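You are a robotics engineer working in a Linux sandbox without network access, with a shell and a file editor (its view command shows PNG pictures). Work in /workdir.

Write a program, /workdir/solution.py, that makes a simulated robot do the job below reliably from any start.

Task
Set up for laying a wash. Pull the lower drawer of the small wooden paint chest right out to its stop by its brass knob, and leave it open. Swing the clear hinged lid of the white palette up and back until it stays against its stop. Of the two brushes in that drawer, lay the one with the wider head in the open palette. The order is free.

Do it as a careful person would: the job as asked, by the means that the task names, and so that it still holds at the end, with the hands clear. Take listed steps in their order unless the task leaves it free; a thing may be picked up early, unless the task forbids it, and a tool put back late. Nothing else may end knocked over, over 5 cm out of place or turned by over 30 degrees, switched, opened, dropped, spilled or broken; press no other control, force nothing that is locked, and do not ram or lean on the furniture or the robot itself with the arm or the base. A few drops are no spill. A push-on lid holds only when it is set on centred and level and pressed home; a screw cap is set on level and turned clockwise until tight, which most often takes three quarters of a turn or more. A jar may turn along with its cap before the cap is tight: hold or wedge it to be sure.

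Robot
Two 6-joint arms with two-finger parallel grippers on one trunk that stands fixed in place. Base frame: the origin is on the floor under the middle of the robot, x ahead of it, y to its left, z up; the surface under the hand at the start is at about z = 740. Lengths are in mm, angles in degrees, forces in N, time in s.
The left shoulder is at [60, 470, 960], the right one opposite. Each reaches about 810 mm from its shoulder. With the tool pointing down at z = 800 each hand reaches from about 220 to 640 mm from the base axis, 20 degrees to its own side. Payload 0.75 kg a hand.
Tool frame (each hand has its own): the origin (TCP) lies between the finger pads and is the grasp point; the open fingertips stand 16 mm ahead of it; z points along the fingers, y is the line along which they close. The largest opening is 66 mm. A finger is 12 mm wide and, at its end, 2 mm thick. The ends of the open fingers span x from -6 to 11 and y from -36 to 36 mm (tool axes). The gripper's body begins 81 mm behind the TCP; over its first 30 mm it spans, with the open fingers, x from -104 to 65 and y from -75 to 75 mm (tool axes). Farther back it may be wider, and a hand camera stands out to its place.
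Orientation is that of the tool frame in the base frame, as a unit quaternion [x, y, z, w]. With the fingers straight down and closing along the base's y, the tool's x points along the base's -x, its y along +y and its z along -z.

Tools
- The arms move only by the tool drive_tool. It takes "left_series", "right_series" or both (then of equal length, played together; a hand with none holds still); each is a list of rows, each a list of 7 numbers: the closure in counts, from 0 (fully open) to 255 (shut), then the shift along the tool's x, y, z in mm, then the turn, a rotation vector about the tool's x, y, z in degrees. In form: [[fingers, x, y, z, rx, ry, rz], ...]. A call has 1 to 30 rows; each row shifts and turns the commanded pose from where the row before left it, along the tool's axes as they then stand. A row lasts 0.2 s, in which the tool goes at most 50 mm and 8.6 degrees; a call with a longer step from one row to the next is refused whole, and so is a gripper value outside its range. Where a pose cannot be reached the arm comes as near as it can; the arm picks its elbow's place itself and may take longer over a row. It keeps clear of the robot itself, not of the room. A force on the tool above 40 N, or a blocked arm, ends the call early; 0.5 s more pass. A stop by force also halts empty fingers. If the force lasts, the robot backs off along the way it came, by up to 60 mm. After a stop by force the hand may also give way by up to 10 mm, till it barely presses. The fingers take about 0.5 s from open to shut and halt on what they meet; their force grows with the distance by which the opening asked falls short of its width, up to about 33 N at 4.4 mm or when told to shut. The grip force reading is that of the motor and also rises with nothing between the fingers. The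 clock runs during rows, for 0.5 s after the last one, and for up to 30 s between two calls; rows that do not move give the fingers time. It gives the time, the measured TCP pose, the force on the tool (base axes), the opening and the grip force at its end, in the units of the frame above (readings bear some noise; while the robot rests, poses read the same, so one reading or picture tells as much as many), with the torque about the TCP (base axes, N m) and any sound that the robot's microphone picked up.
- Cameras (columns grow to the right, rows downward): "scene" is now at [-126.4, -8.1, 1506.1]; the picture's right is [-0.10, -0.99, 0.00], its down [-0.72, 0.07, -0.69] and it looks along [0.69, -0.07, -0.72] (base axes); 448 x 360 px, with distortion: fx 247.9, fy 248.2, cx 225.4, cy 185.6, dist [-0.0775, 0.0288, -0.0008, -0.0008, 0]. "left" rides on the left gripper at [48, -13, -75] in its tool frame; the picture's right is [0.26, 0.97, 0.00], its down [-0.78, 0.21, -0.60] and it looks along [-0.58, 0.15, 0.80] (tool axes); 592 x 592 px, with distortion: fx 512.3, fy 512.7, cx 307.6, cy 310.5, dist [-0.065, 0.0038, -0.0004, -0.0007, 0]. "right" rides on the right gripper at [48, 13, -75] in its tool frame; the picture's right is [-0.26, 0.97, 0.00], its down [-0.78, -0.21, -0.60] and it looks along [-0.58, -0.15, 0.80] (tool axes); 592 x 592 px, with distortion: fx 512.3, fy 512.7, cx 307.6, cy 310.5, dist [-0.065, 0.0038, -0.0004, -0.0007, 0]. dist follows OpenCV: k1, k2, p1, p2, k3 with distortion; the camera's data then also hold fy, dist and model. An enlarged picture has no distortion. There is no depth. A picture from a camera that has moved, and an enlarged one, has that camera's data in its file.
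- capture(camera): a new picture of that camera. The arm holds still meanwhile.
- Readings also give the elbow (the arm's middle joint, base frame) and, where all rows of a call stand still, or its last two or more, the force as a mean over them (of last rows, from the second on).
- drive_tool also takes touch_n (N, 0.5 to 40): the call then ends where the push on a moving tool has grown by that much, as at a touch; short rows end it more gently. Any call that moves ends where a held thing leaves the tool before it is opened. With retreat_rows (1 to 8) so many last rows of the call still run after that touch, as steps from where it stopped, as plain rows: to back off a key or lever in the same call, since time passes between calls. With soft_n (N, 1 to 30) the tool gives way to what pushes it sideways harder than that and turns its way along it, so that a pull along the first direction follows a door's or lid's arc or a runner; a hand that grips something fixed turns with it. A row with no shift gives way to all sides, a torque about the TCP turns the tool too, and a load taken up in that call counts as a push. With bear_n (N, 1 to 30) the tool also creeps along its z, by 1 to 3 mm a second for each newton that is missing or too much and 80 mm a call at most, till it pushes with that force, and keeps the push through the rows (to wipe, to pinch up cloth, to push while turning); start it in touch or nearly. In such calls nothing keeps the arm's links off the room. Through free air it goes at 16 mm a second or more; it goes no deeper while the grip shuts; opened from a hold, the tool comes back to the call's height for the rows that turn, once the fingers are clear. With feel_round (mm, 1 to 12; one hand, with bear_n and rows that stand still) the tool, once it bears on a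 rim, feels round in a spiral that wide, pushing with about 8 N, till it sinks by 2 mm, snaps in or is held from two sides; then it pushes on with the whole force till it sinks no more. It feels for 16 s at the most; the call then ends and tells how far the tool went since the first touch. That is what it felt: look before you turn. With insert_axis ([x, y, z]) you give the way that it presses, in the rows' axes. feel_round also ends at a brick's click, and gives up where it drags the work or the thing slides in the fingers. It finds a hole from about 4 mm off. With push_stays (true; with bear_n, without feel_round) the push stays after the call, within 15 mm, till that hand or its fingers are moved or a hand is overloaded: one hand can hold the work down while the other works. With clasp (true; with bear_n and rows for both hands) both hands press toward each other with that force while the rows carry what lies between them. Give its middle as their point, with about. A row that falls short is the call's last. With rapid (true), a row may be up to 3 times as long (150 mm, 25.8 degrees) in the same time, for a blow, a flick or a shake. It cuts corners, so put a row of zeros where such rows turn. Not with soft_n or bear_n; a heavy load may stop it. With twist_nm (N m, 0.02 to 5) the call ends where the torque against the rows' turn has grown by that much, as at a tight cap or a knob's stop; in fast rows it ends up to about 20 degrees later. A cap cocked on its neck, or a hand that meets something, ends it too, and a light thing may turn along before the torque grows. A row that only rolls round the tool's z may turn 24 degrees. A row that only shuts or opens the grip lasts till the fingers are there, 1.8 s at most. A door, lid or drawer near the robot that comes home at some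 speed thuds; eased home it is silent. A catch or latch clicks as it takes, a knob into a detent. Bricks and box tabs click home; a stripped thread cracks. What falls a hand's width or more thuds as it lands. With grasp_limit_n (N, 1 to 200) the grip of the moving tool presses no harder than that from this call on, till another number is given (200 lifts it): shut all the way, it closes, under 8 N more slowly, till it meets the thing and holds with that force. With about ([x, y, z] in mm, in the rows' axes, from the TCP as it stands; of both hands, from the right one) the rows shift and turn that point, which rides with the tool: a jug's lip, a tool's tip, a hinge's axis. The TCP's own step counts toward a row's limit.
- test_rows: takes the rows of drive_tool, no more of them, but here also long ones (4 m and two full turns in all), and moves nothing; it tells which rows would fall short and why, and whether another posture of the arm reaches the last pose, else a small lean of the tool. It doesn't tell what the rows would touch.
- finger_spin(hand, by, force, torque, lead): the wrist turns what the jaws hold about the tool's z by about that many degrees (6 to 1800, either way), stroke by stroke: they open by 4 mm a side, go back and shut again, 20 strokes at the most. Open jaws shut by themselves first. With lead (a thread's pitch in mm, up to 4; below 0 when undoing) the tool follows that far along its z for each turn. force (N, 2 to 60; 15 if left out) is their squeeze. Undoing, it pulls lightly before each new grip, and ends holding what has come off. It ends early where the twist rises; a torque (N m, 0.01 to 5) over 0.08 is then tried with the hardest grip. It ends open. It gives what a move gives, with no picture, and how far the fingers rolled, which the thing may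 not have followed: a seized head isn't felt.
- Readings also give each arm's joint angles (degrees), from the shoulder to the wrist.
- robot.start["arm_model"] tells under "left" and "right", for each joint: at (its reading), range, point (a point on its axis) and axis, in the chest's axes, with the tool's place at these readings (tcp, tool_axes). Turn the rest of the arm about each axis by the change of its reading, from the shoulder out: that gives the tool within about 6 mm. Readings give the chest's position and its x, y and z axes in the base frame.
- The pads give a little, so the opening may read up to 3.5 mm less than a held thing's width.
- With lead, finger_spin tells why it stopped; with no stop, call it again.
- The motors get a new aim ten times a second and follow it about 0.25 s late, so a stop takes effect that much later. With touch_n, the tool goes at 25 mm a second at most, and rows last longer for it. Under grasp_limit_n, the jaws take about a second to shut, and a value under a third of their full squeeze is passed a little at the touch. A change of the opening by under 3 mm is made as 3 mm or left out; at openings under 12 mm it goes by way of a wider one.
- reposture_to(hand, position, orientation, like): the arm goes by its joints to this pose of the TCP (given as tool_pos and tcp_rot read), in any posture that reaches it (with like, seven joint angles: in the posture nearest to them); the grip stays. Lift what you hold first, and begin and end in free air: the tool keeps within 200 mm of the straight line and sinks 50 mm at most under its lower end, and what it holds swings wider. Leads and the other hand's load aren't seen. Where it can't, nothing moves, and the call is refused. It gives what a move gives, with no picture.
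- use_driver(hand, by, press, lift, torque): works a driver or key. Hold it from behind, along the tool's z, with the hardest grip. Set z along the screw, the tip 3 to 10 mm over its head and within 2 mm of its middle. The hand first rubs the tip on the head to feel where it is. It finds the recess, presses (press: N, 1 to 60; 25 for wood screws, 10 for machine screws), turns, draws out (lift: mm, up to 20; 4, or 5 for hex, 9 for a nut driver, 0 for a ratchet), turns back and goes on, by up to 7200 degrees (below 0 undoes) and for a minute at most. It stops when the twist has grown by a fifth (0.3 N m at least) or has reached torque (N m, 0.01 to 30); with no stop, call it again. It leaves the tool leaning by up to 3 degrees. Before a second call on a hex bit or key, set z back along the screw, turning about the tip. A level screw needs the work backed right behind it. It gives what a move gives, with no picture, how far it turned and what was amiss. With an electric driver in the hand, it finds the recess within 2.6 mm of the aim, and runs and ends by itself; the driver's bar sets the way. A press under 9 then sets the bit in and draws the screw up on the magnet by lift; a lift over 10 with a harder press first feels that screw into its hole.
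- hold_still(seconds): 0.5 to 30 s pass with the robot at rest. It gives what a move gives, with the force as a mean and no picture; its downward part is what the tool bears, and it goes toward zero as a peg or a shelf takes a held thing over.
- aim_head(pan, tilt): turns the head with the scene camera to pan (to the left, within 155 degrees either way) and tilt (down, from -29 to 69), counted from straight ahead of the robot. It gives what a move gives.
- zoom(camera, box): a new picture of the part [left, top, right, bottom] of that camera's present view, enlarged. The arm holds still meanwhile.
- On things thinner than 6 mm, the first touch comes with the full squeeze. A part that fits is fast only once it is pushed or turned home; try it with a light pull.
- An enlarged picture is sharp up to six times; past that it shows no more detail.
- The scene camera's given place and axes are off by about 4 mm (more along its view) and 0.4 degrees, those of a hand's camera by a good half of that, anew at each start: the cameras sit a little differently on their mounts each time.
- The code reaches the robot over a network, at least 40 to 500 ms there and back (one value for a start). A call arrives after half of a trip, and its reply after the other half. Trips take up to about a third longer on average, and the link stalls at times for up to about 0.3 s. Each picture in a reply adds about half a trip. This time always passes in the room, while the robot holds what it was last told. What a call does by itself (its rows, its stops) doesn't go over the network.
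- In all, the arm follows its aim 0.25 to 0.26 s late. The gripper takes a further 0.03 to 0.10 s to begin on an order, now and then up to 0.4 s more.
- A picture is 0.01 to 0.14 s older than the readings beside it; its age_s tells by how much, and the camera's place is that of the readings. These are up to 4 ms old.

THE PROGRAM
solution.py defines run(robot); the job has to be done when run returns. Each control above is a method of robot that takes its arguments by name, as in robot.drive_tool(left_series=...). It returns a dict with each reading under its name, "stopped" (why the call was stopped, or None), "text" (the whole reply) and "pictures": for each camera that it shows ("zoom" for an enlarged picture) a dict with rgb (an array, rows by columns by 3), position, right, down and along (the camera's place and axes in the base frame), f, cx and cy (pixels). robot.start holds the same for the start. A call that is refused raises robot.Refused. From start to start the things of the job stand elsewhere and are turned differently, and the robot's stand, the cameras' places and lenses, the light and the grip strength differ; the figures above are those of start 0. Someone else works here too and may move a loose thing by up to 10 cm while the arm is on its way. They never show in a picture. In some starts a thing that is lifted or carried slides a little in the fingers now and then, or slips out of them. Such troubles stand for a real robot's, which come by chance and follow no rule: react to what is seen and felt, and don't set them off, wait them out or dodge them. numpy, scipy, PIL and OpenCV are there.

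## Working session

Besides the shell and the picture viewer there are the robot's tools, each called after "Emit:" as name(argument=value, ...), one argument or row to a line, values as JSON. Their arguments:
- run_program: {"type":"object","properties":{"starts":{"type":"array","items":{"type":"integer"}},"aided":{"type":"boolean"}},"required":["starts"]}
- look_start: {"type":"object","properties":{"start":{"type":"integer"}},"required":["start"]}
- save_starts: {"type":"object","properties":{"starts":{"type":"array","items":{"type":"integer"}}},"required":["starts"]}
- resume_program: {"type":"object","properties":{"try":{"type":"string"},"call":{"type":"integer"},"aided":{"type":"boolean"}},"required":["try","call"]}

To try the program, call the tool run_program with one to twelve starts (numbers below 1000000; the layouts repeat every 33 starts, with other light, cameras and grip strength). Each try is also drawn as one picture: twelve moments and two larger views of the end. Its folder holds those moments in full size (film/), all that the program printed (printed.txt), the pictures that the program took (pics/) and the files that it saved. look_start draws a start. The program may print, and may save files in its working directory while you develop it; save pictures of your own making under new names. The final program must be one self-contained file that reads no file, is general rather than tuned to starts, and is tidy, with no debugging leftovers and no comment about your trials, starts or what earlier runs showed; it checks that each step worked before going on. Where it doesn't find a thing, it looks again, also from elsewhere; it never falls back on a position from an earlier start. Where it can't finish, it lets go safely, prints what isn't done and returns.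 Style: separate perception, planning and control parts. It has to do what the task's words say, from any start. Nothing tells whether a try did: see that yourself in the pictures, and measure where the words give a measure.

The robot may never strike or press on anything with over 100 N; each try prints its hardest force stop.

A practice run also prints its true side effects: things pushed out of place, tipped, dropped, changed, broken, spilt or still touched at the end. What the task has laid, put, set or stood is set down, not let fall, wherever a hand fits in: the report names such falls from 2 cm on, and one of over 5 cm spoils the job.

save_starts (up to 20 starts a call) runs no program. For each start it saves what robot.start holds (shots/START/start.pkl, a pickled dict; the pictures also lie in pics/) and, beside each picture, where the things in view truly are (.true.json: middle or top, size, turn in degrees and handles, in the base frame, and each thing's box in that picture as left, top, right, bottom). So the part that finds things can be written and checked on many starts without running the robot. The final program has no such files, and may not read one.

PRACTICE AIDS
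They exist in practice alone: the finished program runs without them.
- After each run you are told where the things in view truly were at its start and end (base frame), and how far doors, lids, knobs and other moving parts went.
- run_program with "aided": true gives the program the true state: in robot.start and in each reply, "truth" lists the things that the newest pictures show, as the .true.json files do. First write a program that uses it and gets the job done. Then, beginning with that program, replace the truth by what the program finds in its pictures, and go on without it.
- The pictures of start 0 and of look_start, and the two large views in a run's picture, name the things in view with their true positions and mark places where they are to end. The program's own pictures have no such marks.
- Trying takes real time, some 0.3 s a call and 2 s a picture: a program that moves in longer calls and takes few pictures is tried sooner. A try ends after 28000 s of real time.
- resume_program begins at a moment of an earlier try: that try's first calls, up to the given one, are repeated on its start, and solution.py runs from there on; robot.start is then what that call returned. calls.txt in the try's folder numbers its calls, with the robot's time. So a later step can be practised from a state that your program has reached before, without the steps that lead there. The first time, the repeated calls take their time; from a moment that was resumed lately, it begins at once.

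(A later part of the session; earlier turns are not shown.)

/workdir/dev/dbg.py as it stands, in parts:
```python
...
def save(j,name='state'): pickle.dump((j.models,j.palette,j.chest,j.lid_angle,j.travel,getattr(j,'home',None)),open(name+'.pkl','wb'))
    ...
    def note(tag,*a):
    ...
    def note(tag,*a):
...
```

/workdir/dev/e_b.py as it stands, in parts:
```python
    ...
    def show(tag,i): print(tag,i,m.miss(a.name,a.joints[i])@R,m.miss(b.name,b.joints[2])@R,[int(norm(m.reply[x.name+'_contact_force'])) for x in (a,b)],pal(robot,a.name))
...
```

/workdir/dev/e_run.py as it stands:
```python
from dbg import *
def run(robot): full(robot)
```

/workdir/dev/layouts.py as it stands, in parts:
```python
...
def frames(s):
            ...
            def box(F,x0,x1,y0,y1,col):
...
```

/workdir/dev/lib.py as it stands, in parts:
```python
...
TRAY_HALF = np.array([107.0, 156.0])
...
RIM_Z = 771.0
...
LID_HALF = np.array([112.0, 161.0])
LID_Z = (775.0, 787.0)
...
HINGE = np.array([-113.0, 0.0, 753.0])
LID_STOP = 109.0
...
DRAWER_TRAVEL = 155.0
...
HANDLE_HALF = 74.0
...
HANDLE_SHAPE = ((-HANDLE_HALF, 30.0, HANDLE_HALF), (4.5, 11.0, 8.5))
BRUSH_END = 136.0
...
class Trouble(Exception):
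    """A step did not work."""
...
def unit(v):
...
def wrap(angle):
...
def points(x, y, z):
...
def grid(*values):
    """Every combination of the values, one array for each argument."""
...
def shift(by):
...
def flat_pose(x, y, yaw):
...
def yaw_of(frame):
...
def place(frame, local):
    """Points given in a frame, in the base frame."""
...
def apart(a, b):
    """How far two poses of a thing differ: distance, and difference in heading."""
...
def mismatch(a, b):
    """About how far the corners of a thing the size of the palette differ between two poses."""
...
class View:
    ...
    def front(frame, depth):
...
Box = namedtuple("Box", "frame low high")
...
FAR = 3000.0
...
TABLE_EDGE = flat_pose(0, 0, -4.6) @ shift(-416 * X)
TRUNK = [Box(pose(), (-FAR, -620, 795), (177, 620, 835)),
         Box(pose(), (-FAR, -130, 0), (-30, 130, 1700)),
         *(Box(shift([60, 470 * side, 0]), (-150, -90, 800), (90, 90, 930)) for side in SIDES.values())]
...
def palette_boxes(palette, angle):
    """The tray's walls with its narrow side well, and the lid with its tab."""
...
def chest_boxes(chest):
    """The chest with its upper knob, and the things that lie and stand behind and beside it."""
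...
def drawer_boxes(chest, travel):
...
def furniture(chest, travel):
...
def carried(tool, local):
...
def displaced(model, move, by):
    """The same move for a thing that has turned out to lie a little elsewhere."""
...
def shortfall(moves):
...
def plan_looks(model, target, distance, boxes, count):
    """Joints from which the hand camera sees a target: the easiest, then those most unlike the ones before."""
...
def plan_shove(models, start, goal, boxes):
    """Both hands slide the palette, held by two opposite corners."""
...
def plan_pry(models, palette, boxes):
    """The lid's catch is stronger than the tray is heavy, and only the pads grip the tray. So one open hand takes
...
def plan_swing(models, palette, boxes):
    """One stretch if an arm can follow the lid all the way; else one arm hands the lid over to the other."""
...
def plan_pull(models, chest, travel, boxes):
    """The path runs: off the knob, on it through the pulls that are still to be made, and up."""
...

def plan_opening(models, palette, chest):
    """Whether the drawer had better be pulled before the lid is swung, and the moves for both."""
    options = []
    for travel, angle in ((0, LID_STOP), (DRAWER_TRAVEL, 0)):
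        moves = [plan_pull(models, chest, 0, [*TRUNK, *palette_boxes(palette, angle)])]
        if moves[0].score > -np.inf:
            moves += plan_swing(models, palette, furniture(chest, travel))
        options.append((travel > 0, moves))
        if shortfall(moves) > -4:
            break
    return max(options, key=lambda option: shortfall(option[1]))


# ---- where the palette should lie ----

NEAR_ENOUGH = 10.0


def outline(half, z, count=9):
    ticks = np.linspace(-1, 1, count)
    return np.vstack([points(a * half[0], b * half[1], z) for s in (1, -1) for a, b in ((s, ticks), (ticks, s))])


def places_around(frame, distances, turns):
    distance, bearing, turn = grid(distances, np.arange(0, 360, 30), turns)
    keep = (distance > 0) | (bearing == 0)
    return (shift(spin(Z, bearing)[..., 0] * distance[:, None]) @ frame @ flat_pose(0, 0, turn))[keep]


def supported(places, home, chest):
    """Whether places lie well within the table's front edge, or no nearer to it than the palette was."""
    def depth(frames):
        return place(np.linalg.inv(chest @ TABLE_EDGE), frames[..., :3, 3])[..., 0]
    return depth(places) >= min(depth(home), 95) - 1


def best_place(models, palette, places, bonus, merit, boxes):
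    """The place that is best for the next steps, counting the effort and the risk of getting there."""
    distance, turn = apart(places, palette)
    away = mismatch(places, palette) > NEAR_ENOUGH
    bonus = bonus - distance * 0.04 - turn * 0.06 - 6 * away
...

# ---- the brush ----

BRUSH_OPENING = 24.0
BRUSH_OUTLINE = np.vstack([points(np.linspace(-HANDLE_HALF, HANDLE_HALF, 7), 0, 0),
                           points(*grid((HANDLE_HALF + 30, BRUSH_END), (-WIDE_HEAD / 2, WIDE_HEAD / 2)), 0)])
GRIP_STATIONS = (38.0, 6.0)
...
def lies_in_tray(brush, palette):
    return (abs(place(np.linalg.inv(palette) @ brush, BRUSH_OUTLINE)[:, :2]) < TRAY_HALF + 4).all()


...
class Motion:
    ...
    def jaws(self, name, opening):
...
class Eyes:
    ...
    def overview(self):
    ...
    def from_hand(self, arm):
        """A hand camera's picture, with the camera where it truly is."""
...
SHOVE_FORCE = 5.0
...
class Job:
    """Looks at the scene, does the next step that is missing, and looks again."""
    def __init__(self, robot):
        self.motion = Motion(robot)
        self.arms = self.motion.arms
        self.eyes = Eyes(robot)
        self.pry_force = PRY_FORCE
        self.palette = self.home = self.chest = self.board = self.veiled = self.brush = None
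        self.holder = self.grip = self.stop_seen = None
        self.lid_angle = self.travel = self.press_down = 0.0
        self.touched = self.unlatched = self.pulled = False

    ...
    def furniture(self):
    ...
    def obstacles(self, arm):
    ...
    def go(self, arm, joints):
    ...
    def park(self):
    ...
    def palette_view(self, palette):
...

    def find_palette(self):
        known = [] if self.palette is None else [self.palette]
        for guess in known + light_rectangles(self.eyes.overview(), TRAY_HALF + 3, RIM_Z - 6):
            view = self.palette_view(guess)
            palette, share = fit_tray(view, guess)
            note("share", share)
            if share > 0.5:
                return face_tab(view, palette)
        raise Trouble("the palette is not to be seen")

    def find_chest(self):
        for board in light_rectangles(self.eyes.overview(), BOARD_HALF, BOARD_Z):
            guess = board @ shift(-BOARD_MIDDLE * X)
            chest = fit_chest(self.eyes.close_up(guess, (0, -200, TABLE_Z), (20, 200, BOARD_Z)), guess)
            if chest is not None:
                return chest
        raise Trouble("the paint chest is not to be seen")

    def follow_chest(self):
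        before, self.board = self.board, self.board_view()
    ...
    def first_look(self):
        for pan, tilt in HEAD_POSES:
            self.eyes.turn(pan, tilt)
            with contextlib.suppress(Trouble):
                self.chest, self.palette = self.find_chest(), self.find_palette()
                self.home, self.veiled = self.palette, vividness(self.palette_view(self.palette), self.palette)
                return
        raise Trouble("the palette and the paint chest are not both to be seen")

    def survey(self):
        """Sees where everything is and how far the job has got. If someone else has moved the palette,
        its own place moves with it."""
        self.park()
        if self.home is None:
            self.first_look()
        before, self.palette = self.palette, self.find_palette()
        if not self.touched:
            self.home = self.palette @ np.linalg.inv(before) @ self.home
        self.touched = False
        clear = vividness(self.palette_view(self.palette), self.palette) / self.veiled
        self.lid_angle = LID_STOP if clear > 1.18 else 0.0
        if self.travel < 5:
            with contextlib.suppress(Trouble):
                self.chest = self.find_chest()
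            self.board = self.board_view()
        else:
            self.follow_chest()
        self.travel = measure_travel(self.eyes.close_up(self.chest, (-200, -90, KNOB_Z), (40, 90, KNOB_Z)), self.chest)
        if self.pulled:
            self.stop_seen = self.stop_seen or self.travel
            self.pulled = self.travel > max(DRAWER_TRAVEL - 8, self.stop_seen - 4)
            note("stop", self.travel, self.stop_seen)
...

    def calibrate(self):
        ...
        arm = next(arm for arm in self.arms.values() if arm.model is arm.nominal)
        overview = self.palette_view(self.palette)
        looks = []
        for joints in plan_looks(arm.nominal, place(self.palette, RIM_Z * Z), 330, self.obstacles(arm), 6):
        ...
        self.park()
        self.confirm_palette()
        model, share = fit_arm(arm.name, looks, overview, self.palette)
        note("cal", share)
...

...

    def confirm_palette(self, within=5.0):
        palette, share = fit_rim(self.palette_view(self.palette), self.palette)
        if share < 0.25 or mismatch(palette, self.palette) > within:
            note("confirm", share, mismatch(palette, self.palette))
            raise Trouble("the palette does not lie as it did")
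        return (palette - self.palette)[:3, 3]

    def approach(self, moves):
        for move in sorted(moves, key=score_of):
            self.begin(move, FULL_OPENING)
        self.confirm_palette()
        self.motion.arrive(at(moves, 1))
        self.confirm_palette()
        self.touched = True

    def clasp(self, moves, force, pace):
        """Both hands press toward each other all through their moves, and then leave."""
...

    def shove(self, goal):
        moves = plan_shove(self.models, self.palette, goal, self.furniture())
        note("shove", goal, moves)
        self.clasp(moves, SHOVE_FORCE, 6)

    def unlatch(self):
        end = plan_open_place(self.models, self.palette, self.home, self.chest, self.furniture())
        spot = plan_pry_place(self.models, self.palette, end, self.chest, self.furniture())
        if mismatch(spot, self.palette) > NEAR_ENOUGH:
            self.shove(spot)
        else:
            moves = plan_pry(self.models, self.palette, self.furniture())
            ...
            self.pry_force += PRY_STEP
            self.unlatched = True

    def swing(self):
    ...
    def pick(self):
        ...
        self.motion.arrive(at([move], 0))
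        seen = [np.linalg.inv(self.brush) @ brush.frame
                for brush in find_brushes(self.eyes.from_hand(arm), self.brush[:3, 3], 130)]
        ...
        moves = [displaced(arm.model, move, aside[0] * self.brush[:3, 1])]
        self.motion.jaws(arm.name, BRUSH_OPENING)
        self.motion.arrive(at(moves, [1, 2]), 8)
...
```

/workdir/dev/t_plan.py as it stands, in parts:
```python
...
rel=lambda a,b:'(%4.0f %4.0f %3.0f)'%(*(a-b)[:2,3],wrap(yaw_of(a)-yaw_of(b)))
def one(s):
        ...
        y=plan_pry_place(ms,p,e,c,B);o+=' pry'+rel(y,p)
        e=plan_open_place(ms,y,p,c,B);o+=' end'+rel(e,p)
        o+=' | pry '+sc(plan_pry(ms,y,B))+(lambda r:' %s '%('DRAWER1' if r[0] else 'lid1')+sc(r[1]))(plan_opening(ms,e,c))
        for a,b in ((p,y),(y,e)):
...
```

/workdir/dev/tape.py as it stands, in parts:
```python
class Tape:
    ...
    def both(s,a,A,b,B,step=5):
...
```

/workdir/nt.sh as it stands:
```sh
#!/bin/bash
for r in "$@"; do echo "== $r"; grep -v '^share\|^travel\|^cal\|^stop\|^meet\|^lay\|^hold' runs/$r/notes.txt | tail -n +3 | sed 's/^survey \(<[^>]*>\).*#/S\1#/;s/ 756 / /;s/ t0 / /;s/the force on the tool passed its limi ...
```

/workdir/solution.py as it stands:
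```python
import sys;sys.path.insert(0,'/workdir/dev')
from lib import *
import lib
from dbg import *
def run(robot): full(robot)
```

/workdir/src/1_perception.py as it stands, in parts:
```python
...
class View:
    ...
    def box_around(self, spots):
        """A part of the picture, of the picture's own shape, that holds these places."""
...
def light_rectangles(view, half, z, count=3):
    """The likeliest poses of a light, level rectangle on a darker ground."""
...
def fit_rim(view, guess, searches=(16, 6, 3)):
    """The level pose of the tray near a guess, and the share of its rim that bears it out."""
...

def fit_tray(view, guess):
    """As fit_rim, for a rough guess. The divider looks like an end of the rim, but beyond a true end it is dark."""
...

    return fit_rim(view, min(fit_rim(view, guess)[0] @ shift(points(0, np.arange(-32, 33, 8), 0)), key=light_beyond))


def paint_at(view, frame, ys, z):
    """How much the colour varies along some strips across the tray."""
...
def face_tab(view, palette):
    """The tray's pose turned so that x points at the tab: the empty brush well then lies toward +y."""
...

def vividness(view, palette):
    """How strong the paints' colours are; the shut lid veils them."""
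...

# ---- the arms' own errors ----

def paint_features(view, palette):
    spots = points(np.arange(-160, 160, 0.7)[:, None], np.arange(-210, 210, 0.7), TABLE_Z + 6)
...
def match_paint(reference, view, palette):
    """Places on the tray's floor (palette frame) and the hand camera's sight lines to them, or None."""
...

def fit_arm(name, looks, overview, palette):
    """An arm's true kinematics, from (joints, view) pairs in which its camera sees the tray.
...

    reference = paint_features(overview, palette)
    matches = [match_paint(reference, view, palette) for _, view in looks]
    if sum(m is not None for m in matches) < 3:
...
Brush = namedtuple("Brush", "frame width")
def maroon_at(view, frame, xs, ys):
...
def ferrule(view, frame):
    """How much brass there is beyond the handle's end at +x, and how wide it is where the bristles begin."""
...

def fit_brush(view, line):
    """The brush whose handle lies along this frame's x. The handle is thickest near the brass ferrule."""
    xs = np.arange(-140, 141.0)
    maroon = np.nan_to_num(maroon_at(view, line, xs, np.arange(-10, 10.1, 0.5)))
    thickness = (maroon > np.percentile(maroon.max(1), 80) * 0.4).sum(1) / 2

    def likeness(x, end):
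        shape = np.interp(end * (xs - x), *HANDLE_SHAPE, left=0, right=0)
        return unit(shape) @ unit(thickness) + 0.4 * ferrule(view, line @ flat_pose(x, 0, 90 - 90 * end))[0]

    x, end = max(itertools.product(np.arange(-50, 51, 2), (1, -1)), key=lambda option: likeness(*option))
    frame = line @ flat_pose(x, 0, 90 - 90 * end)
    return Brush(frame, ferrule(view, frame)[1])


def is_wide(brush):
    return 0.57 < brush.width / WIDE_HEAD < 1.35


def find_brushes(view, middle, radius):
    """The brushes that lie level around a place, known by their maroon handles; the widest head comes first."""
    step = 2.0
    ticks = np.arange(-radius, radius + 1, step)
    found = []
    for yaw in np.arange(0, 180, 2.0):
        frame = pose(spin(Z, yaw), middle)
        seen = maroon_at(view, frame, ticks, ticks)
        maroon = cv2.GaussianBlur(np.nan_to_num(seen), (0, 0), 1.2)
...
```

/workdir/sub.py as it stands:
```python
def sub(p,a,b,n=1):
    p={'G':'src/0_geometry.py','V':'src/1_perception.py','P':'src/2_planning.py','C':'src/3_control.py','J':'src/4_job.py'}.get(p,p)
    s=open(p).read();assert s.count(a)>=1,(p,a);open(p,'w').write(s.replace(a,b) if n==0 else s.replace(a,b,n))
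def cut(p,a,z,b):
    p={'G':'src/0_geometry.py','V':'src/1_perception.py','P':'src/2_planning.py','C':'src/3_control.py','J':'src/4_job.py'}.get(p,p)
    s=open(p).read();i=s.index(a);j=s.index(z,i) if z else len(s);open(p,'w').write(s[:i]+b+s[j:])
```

View /tmp/m.png

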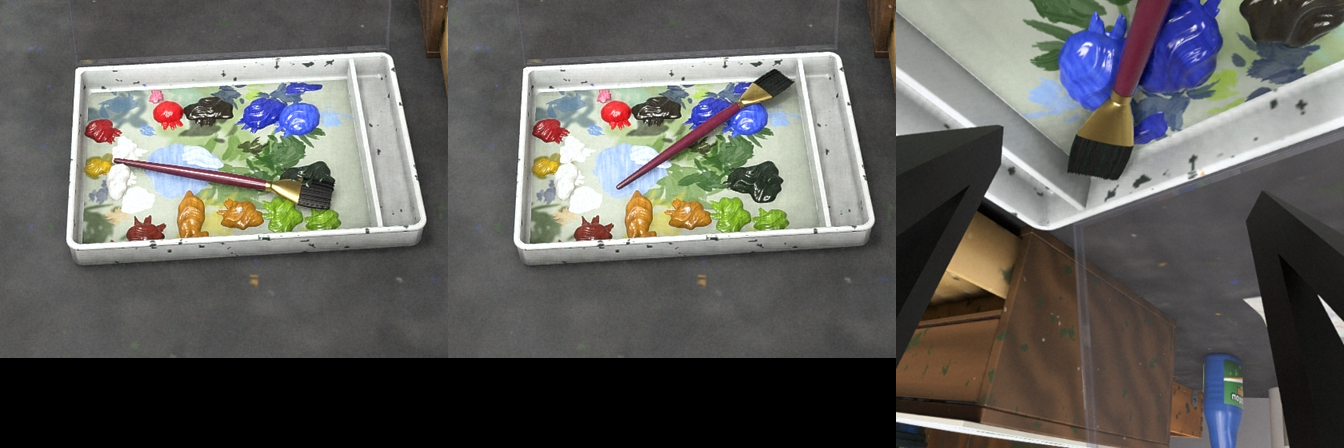

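```bash
cd /workdir; python3 - <<'E'
from sub import *
cut('V','def fit_brush','def is_wide','''def fit_brush(view, line):
    """The brush whose handle lies along this frame's x. The handle is thickest near the brass ferrule."""
    xs = np.arange(-140, 141.0)
    seen = maroon_at(view, line, xs, np.arange(-10, 10.1, 0.5))
    maroon, in_picture = np.nan_to_num(seen), ~np.isnan(seen).any(1)
    thickness = (maroon > np.percentile(maroon.max(1), 90) * 0.4).sum(1) + 0.01

    def likeness(x, end):
        shape = np.interp(end * (xs - x), *HANDLE_SHAPE, left=0, right=0) * in_picture + 0.01
        return unit(shape) @ unit(thickness) + 0.3 * np.clip(ferrule(view, line @ flat_pose(x, 0, 90 - 90 * end))[0], 0, 0.08)

    x, end = max(itertools.product(np.arange(-50, 51, 2), (1, -1)), key=lambda option: likeness(*option))
    frame = line @ flat_pose(x, 0, 90 - 90 * end)
    return Brush(frame, ferrule(view, frame)[1])


def sight_handle(view, brush, station):
    """How far to the side of its expected place a hand camera sees this station of the handle; or None."""
    xs, ys = np.arange(-HANDLE_HALF, BRUSH_END), np.arange(-22, 22.1, 0.5)
    maroon = ndimage.gaussian_filter(np.nan_to_num(maroon_at(view, brush, xs, ys)), (2, 5))
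    ridge = maroon[:, 20:-20] - np.maximum(maroon[:, :-40], maroon[:, 40:])
    here, beyond = (ridge[abs(xs - x) < 15].mean(0) for x in (station, HANDLE_HALF + 35))
    note("sight", here.max(), beyond[here.argmax()])
    return ys[20:-20][here.argmax()] if here.max() > max(0.12, 2 * beyond[here.argmax()]) else None


''')
cut('J','        seen = [np.linalg.inv(self.brush)','        self.motion.jaws(arm.name, BRUSH_OPENING)','''        aside = sight_handle(self.eyes.from_hand(arm), self.brush, GRIP_STATIONS[0])
        note("pick", move, aside)
        if aside is None:
            raise Trouble("the brush is not where it was")
        moves = [displaced(arm.model, move, aside * self.brush[:3, 1])]
''')
sub('P','''    return (abs(place(np.linalg.inv(palette) @ brush, BRUSH_OUTLINE)[:, :2]) < TRAY_HALF + 4).all()''','''    ends = place(np.linalg.inv(palette) @ brush, points([-HANDLE_HALF, HANDLE_HALF + 25], 0, 0))
    return (abs(ends[:, :2]) < TRAY_HALF).all()''')
# paint tracking
s=open('src/1_perception.py').read()
i=s.index("# ---- the arms' own errors ----");j=s.index('def fit_arm')
body=s[i:j].replace("# ---- the arms' own errors ----\n\n","")
s=s[:i].rstrip('\n')+'\n\n\n'+body+'''def track_paint(reference, view, palette):
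    """The tray's pose from the paints on its floor, or None where too few of them show."""
    match = match_paint(reference, view, palette)
    if match is None:
        return None
    known, seen = (spots[:, 0] + 1j * spots[:, 1] for spots in (match[0], view.position + match[1]))
    turn = np.vdot(known - known.mean(), seen - seen.mean())
    middle = seen.mean() - known.mean() * turn / abs(turn)
    return flat_pose(middle.real, middle.imag, np.angle(turn, deg=True))


# ---- the arms' own errors ----

'''+s[j:]
open('src/1_perception.py','w').write(s)
sub('V','def fit_arm(name, looks, overview, palette):','def fit_arm(name, looks, reference, palette):')
sub('V','    reference = paint_features(overview, palette)\n','')
sub('J','        overview = self.palette_view(self.palette)\n','')
sub('J','fit_arm(arm.name, looks, overview, self.palette)','fit_arm(arm.name, looks, self.paints, self.palette)')
cut('J','    def find_palette','    def find_chest','''    def find_palette(self):
        """Looks where the palette was, then at every light rectangle. Once known, it is told by its paints."""
        def guesses():
            if self.palette is not None:
                yield self.palette
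            yield from light_rectangles(self.eyes.overview(), TRAY_HALF + 3, RIM_Z - 6)

        for guess in guesses():
            if self.paints is None:
                palette, share = fit_tray(self.palette_view(guess), guess)
            else:
                guess = track_paint(self.paints, self.palette_view(guess), guess)
                palette, share = (None, 0) if guess is None else fit_rim(self.palette_view(guess), guess, (6, 3))
            note("share", share, guess, palette)
            if share > 0.5:
                return palette
        raise Trouble("the palette is not to be seen")

''')
sub('V','''    return fit_rim(view, min(fit_rim(view, guess)[0] @ shift(points(0, np.arange(-32, 33, 8), 0)), key=light_beyond))''','''    shifted = fit_rim(view, guess)[0] @ shift(points(0, np.arange(-32, 33, 8), 0))
    palette, share = fit_rim(view, min(shifted, key=light_beyond))
    return face_tab(view, palette), share''')
s=open('src/1_perception.py').read();i=s.index('def fit_tray');j=s.index('def paint_at');f=s[i:j];s=s[:i]+s[j:];s=s.replace('def vividness',f+'def vividness');open('src/1_perception.py','w').write(s)
sub('J','''                self.home, self.veiled = self.palette, vividness(self.palette_view(self.palette), self.palette)
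''','''                self.home, view = self.palette, self.palette_view(self.palette)
                self.paints, self.veiled = paint_features(view, self.palette), vividness(view, self.palette)
''')
sub('J','''        """Sees where everything is and how far the job has got. If someone else has moved the palette,
        its own place moves with it."""''','''        """Sees where everything is and how far the job has got."""''')
cut('J','        before, self.palette = self.palette, self.find_palette()','        clear = ','        self.palette = self.find_palette()\n')
sub('J','self.touched = self.unlatched','self.unlatched')
sub('J','        self.touched = True\n','')
sub('J','self.board = self.veiled =','self.board = self.paints = self.veiled =')
cut('J','    def confirm_palette','    def approach','''    def confirm_palette(self, within=5.0):
        """Makes sure that the tray lies level where it did; gives the little that it has shifted."""
        view = self.palette_view(self.palette)
        guess = track_paint(self.paints, view, self.palette)
        palette, share = fit_rim(view, self.palette) if guess is None else fit_rim(view, guess, (6, 3))
        note("confirm", share, mismatch(palette, self.palette), guess is not None and mismatch(guess, self.palette))
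        if share < 0.25 or mismatch(palette, self.palette) > within:
            raise Trouble("the palette does not lie as it did")
        return (palette - self.palette)[:3, 3]

''')
E
cat > dev/e_t.py <<'E'
from dbg import *
def run(robot):
    j=Job(robot);j.survey();c=j.chest;seen={}
    def add(r): seen.update({t['name']:t for t in r['truth']})
    for y in (-300,0,300):
        add(robot.zoom(camera='scene',box=j.eyes.wide.box_around(place(c,grid((100,500),(y-200,y+200),(740,900)).T))))
    a=j.arms['right']
    for y in (-200,200):
        for q in plan_looks(a.model,place(c,[200,y,890]),330,j.obstacles(a),1):
            j.go(a,q);add(robot.capture(camera='right'))
    j.park()
    for n,t in seen.items():
        m=t.get('centre') or t.get('top')
        if m: print(n,np.round(place(np.linalg.inv(c),m)).astype(int),round(wrap(t.get('yaw',0)-yaw_of(c))),t.get('size'))
E
./build.sh dev/e_t.py
```

```text
(no output)
```

Emit:
run_program(
  starts=[8],
  aided=true,
)

```text
start 8: the program ran to its end; ended at 45 s after 26 calls; force stops 0; side effects: lower drawer was not taken as far as it goes; picture: runs/049_start8/film.png
truly, at the start (base frame, mm): lower paint drawer middle [734.0, -191.0, 769.0], slid to 0.0 (shut 0.0, open 155.0); palette lid middle [462.0, -12.0, 784.0], turned to -0.0 degrees (shut 0.0, open 109.0); palette middle [465.0, -11.0, 756.0], turned -174.0 degrees
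truly, at the end (base frame, mm): lower paint drawer middle [734.0, -191.0, 769.0], slid to 0.0 (shut 0.0, open 155.0); palette lid middle [462.0, -12.0, 784.0], turned to -0.0 degrees (shut 0.0, open 109.0); palette middle [465.0, -11.0, 756.0], turned -174.0 degrees
truly, parts that move: lower paint drawer slides from 0 (shut) to 155 (open) mm: 0 at the start, 0 to 0 on the way, 0 at the end; palette lid turns from 0 (shut) to 109 (open) degrees: -0 at the start, -0 to -0 on the way, -0 at the end; upper paint drawer slides from 0 (shut) to 155 (open) mm: 0 at the start, 0 to 0 on the way, 0 at the end; easel frame turns from 0 (shut) to 7 (open) degrees: 0 at the start, 0 to 0 on the way, 0 at the end; bucket handle turns from -36 (shut) to 100 (open) degrees: -36 at the start, -36 to -36 on the way, -36 at the end
lower paint drawer [101  -4 769] -5 None
palette lid [-155  198  784] -5 None
palette [-152  199  756] -179 [214.0, 312.0, 33.0]
test board [122  -2 890] -180 [245.0, 385.0, 4.0]
water bucket [ 169 -336  833] -180 [224.0, 219.0, 186.0]
upper paint drawer [101  -4 835] -5 None
bucket handle [ 169 -420  850] -5 None
paint chest [134  -4 814] -180 [244.0, 390.0, 149.0]
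easel frame [ 381 -182 1277] -5 None
```

```bash
cd /workdir; P=runs/049_start8/pics; ls $P | grep png | tail -7 | tr '\n' ' '; python3 - <<'E'
from PIL import Image
import glob
P='runs/049_start8/pics/'
fs=sorted(glob.glob(P+'*right.png'))[-2:]+sorted(glob.glob(P+'*scene.png'))[-1:]+sorted(glob.glob(P+'*zoom.png'))[-3:]
W=Image.new('RGB',(448*3,448+360))
for i,f in enumerate(fs):
    im=Image.open(f).convert('RGB');im.thumbnail((448,448));W.paste(im,(448*(i%3),448*(i//3)))
W.save('/tmp/m.png')
E
```

```text
019_zoom.png 020_zoom.png 021_zoom.png 022_zoom.png 023_zoom.png 024_zoom.png 028_right.png 
```

View /tmp/m.png

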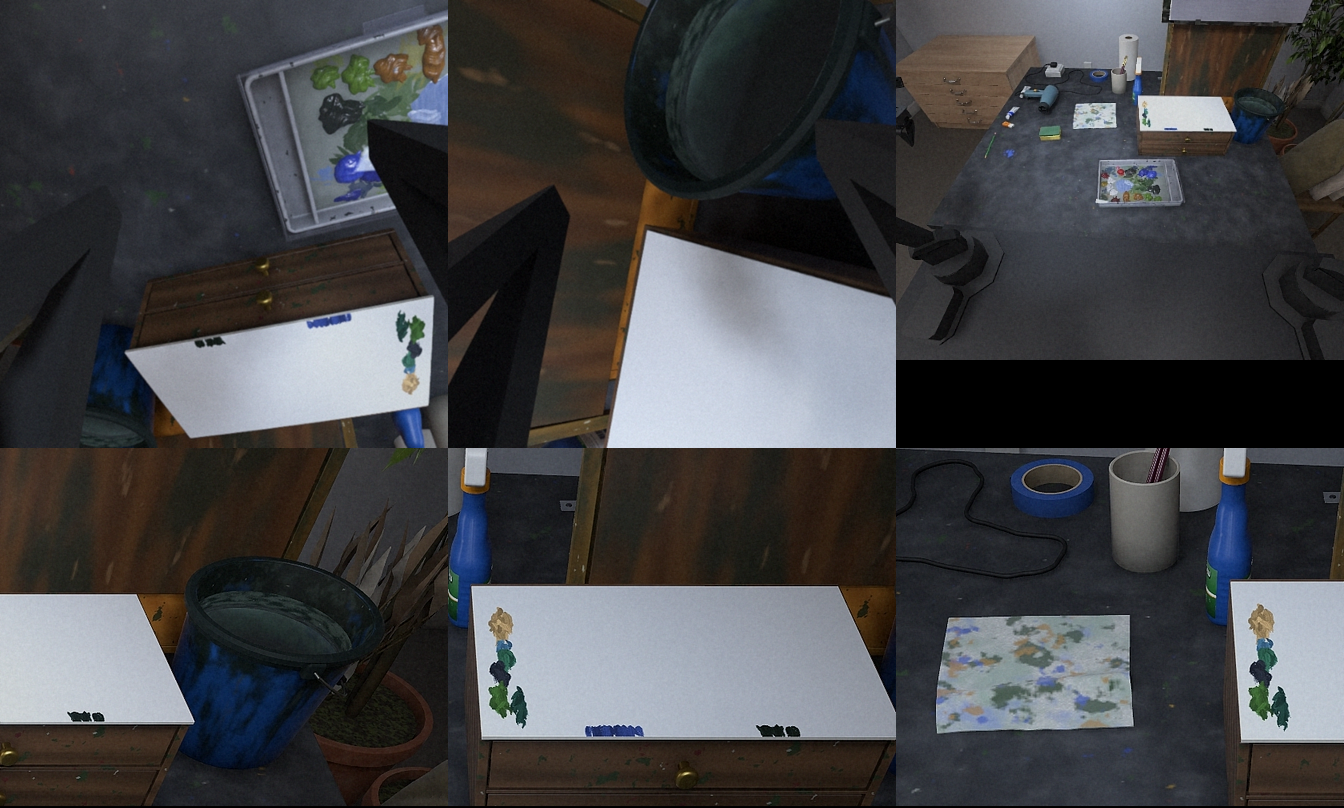

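```bash
cd /workdir; python3 - <<'E'
from sub import *
cut('P','def plan_opening','# ---- the brush ----','''def plan_opening(models, palette, chest):
    """Whether the drawer had better be pulled before the lid is swung, and the moves for both."""
    options = []
    for travel, angle in ((0, LID_STOP), (DRAWER_TRAVEL, 0)):
        moves = [plan_pull(models, chest, 0, [*TRUNK, *palette_boxes(palette, angle)])]
        if moves[0].score > -np.inf:
            moves += plan_swing(models, palette, furniture(chest, travel))
        options.append((travel > 0, moves))
        if shortfall(moves) > -4 or separation(palette_boxes(palette, 0), open_drawer(chest)) < 6:
            break
    return max(options, key=lambda option: shortfall(option[1]))


# ---- where the palette should lie ----

FARTHEST_SHIFT = 48.5
FARTHEST_TURN = 28.0


def open_drawer(chest):
    front, *_, knob = drawer_boxes(chest, DRAWER_TRAVEL + 4)
    return [front._replace(high=(200, *front.high[1:])), knob]


def separation(these, those):
    """How far two sets of upright boxes lie apart, seen from above; below zero where they overlap."""
    def beyond(a, b):
        corners = carried(np.linalg.inv(a.frame) @ b.frame, grid(*zip(b.low, b.high)).T[::2])[..., :2]
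        return np.maximum(corners.min(-2) - a.high[:2], a.low[:2] - corners.max(-2)).max(-1)
    return np.min([np.maximum(beyond(a, b), beyond(b, a)) for a in these for b in those], 0)


def room_to_open(places, chest):
    """The room that a palette has for swinging its lid back and for standing beside the open drawer."""
    def behind(box):
        lean, height = np.radians(LID_STOP - 90), min(box.high[2] - HINGE[2], 2 * LID_HALF[0])
        reach = (LID_Z[1] - HINGE[2]) / np.cos(lean) + height * np.tan(lean)
        return separation([Box(places, (HINGE[0] - reach, -LID_HALF[1], 0), (HINGE[0], LID_HALF[1], 0))], [box])

    fixed, drawer = [TRUNK[0], *chest_boxes(chest)], open_drawer(chest)
    return np.min([separation(palette_boxes(places, 0)[-2:], fixed), *map(behind, [*fixed, *drawer]),
                   separation([Box(places, (*-TRAY_HALF, 0), (*TRAY_HALF, 0))], drawer) + 5], 0)


def places_around(frame, reach, step, turns):
    ticks = step * np.arange(-(reach // step), reach // step + 1)
    x, y, turn = grid(ticks, ticks, turns)
    return (shift(points(x, y, 0)) @ frame @ flat_pose(0, 0, turn))[np.hypot(x, y) <= reach]


def supported(places, home, chest):
    """Whether places lie well within the table's front edge, or no nearer to it than the palette was."""
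    def depth(frames):
        return place(np.linalg.inv(chest @ TABLE_EDGE), frames[..., :3, 3])[..., 0]
    return depth(places) >= min(depth(home), 95) - 8


def best_place(models, places, bonus, merit, boxes):
    """The place that is best for the next steps, counting the effort and the risk of getting there; or None.
    The first place is where the palette lies now."""
    palette, away = places[0], np.arange(len(places)) > 0
    distance, turn = apart(places, palette)
    bonus = bonus - distance * 0.04 - turn * 0.06 - 6 * away
    hope = bonus + np.where(away, shortfall(plan_shove(models, palette, palette, boxes)), FAR)
    best, most = None, -np.inf
    for tried in range(150):
        i = hope.argmax()
        if hope[i] <= most + 4 + 0.2 * tried:
            break
        hope[mismatch(places, places[i]) < 20 if i else 0] = -np.inf
        worth = bonus[i] + (shortfall(plan_shove(models, palette, places[i], boxes)) if i else 0)
        for moves in merit(places[i]) if worth > most else ():
            worth += shortfall(moves)
            if worth <= most:
                break
        if worth > most:
            best, most = places[i], worth
    return best


def plan_open_place(models, palette, home, chest, boxes):
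    """Where the palette is to end: with room for its lid and the drawer, and if at all possible near its own place."""
    def merit(spot):
        yield plan_opening(models, spot, chest)[1]

    for reach, step, least in ((FARTHEST_SHIFT, 4, -3), (200, 16, 12)):
        places = np.concatenate([[palette], places_around(home, reach - 1, step, np.arange(-26, 27, 2))])
        distance, turn = apart(places, home)
        room = room_to_open(places, chest)
        cost = np.interp(distance, (30, 40, FARTHEST_SHIFT, 200), (0, 3, 9, 30)) + np.maximum(turn - 23, 0) * 0.7
        allowed = (room > least) & (distance < reach) & (turn < FARTHEST_TURN) & supported(places, home, chest)
        spot = best_place(models, places, np.where(allowed, np.minimum(room, 20) - cost, -np.inf), merit, boxes)
        if spot is not None:
            return spot
    raise Trouble("there is no place where the palette can stand open")


def plan_pry_place(models, palette, end, chest, boxes):
    """Where the catch is to be undone; if it can be, where the palette is or where it is to end."""
    def merit(spot):
        yield plan_pry(models, spot, boxes)
        if mismatch(spot, end) > 0:
            yield plan_shove(models, spot, end, boxes)

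    places = np.concatenate([[palette, end], places_around(palette, 115, 35, np.arange(-48, 49, 12))])
    room = separation(palette_boxes(places, 0)[-2:], boxes)
    allowed = (room >= min(room[0], 15)) & supported(places, palette, chest)
    spot = best_place(models, places, np.where(allowed, -4.0 * (mismatch(places, end) > 0), -np.inf), merit, boxes)
    if spot is None:
        raise Trouble("the hands cannot get at the palette's corners")
    return spot


''')
sub('J','''        if mismatch(spot, self.palette) > NEAR_ENOUGH:
            self.shove(spot)
        else:''','''        if self.worth_shoving(spot):
            self.shove(spot)
        else:''')
sub('J','if mismatch(spot, self.palette) > NEAR_ENOUGH:','if self.worth_shoving(spot):')
sub('J','''    def shove(self, goal):
''','''    def worth_shoving(self, goal):
        """Each further shove toward a goal needs a better reason."""
        return mismatch(goal, self.palette) > 3 + 3 * self.shoves

    def shove(self, goal):
''')
sub('J','''        self.clasp(moves, SHOVE_FORCE, 6)
''','''        self.clasp(moves, SHOVE_FORCE, 6)
        self.shoves += 1
''')
sub('J','''            self.unlatched = True
''','''            self.unlatched, self.shoves = True, 0
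''')
sub('J','self.travel = self.press_down = 0.0','self.travel = self.press_down = self.shoves = 0')
sub('dev/t_plan.py',"o+=' end'+rel(e,p)\n","o+=' end'+rel(e,p)+' d%.0f room%.0f'%(apart(e,p)[0],room_to_open(e,c))\n")
E
./build.sh; cd dev;  OMP_NUM_THREADS=1 python3 t_plan.py | sed 's/end([^)]*) pry/pry/'
```

```text
 0  447  -77  175 pry( -44   16 -16) end( -44   16 -16) d47 room11 | pry l23 r23 DRAWER1 r16 r17 shove l22 r22 3s
 1  419  103  -55 pry(   0    0   0) end(  12    0   0) d12 room20 | pry r22 l23 lid1 r27 r19 shove r24 l23 3s
 2  389  111 -172 pry(   0    0  12) end(   0    0  12) d0 room52 | pry r23 l23 lid1 r26 l17 shove r22 l23 4s
 3  392  180 -113 pry(   0    0 -12) end(   0    0 -12) d0 room19 | pry r21 l22 lid1 r27 r18 l37 shove r11 l21 6s
 4  339   19 -178 pry(  35    0  24) end(  35    0  24) d35 room26 | pry r23 l23 lid1 r27 r26 l39 shove r0 l23 38s
 5  396  215  -65 pry(   0    0   0) end(   0    0 -12) d0 room22 | pry r22 l23 lid1 r26 r24 l38 shove r20 l18 6s
 6  291  366  107  there is no place where the palette can stand open 1s
 7  405  181   90 pry(   0  -35  24) end(   0  -35  24) d35 room35 | pry l21 r25 lid1 r26 l30 r40 shove l20 r7 11s
 8  465  -11 -174 pry(   0    0   0) end( -64  144   8) d158 room21 | pry r23 l20 lid1 r27 l23 shove r22 l19 4s
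 9  405   29  107 pry(   0    0   0) end( -24   40  14) d47 room1 | pry l21 r23 lid1 r24 l25 r40 shove l23 r23 5s
10  450   -7  -70 pry(   0    0   0) end(  -4   16   0) d16 room20 | pry r22 l19 lid1 r22 r22 shove r21 l19 3s
11  508  201  -87 pry(   0    0   0) end(   0    0   0) d0 room99 | pry r16 l15 lid1 r22 r13 l19 5s
12  397  143 -161 pry(   0    0   0) end(   0    0   0) d0 room62 | pry r23 l23 lid1 r27 l18 2s
13  387  103   32 pry(   0    0   0) end(  12   32 -22) d34 room20 | pry l21 r24 lid1 r27 r24 shove l23 r23 3s
14  414   99   28 pry(   0    0   0) end(  16    0   0) d16 room21 | pry l21 r24 lid1 r27 l17 shove l23 r24 4s
15  416  220 -128 pry(   0    0   0) end(   0    0   0) d0 room43 | pry r21 l23 lid1 r26 r17 l41 4s
16  404   32 -110 pry(   0    0   0) end( -16   24   0) d29 room20 | pry r21 l22 lid1 r26 r28 l37 shove r21 l21 5s
17  380   44  -93 pry(   0  -35 -12) end(   0  -35 -12) d35 room18 | pry r21 l17 lid1 r28 r30 l39 shove r18 l-1 25s
18  471   76 -173 pry(   0    0   0) end(   0    0   0) d0 room34 | pry r23 l21 lid1 r27 l20 2s
19  458   18   28 pry(   0    0   0) end(  -4   16   0) d16 room22 | pry l21 r23 lid1 r27 l24 shove l23 r23 3s
20  448  180   -2 pry(   0    0  36) end(   0    0  22) d0 room49 | pry l21 r24 lid1 r22 l25 r39 shove l21 r24 shove l23 r24 11s
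21  371  -26   12 pry(   0    0  12) end(  -8    0 -12) d8 room7 | pry l21 r22 lid1 r27 l19 shove l23 r21 shove l23 r15 5s
22  396   18 -141 pry(   0    0   0) end( -16   28  22) d32 room8 | pry r22 l22 lid1 r26 r25 l41 shove r23 l21 5s
23  414   -7  -11 pry(   0    0 -12) end(   0   32 -22) d32 room1 | pry r21 l23 lid1 r27 r21 shove r23 l23 shove r23 l22 5s
24  407  151 -106 pry(   0    0  36) end(   0    0  22) d0 room51 | pry r23 l23 lid1 r26 r27 l37 shove r-13 l16 shove r17 l23 31s
25  429   17   27 pry(   0    0   0) end( -32    0 -24) d32 room20 | pry l21 r23 lid1 r26 l19 shove l23 r22 5s
26  391  -35  -90 pry(   0    0 -24) end( -16   28 -18) d32 room10 | pry r21 l23 lid1 r26 r29 l39 shove r18 l5 shove r23 l17 32s
27  403  207 -142 pry(   0    0   0) end(   0    0   0) d0 room39 | pry r18 l23 lid1 r27 r14 l41 7s
28  410  170  174 pry(   0    0  24) end(   0    0  24) d0 room70 | pry r23 l23 lid1 r26 l18 shove r21 l23 6s
29  475  156  -65 pry(   0    0   0) end(   0    0   0) d0 room62 | pry r22 l23 lid1 r26 r26 l15 4s
30  408   72    3 pry(   0    0  12) end(   0    0  12) d0 room18 | pry l18 r23 lid1 r26 r16 shove l23 r23 4s
31  555  159  -62 pry(   0    0   0) end(   0    0   0) d0 room30 | pry r21 l20 lid1 r22 l13 2s
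32  444  138   83 pry(   0    0  36) end(   0   16  18) d16 room22 | pry l21 r24 lid1 r26 l20 shove l13 r19 shove l19 r24 8s
```

```bash
cd /workdir; cp -r src bak/ctx5a; sed -i 's/\\|^hold/\\|^hold\\|^confirm\\|^sight/' nt.sh; ./build.sh dev/e_run.py
```

```text
(no output)
```

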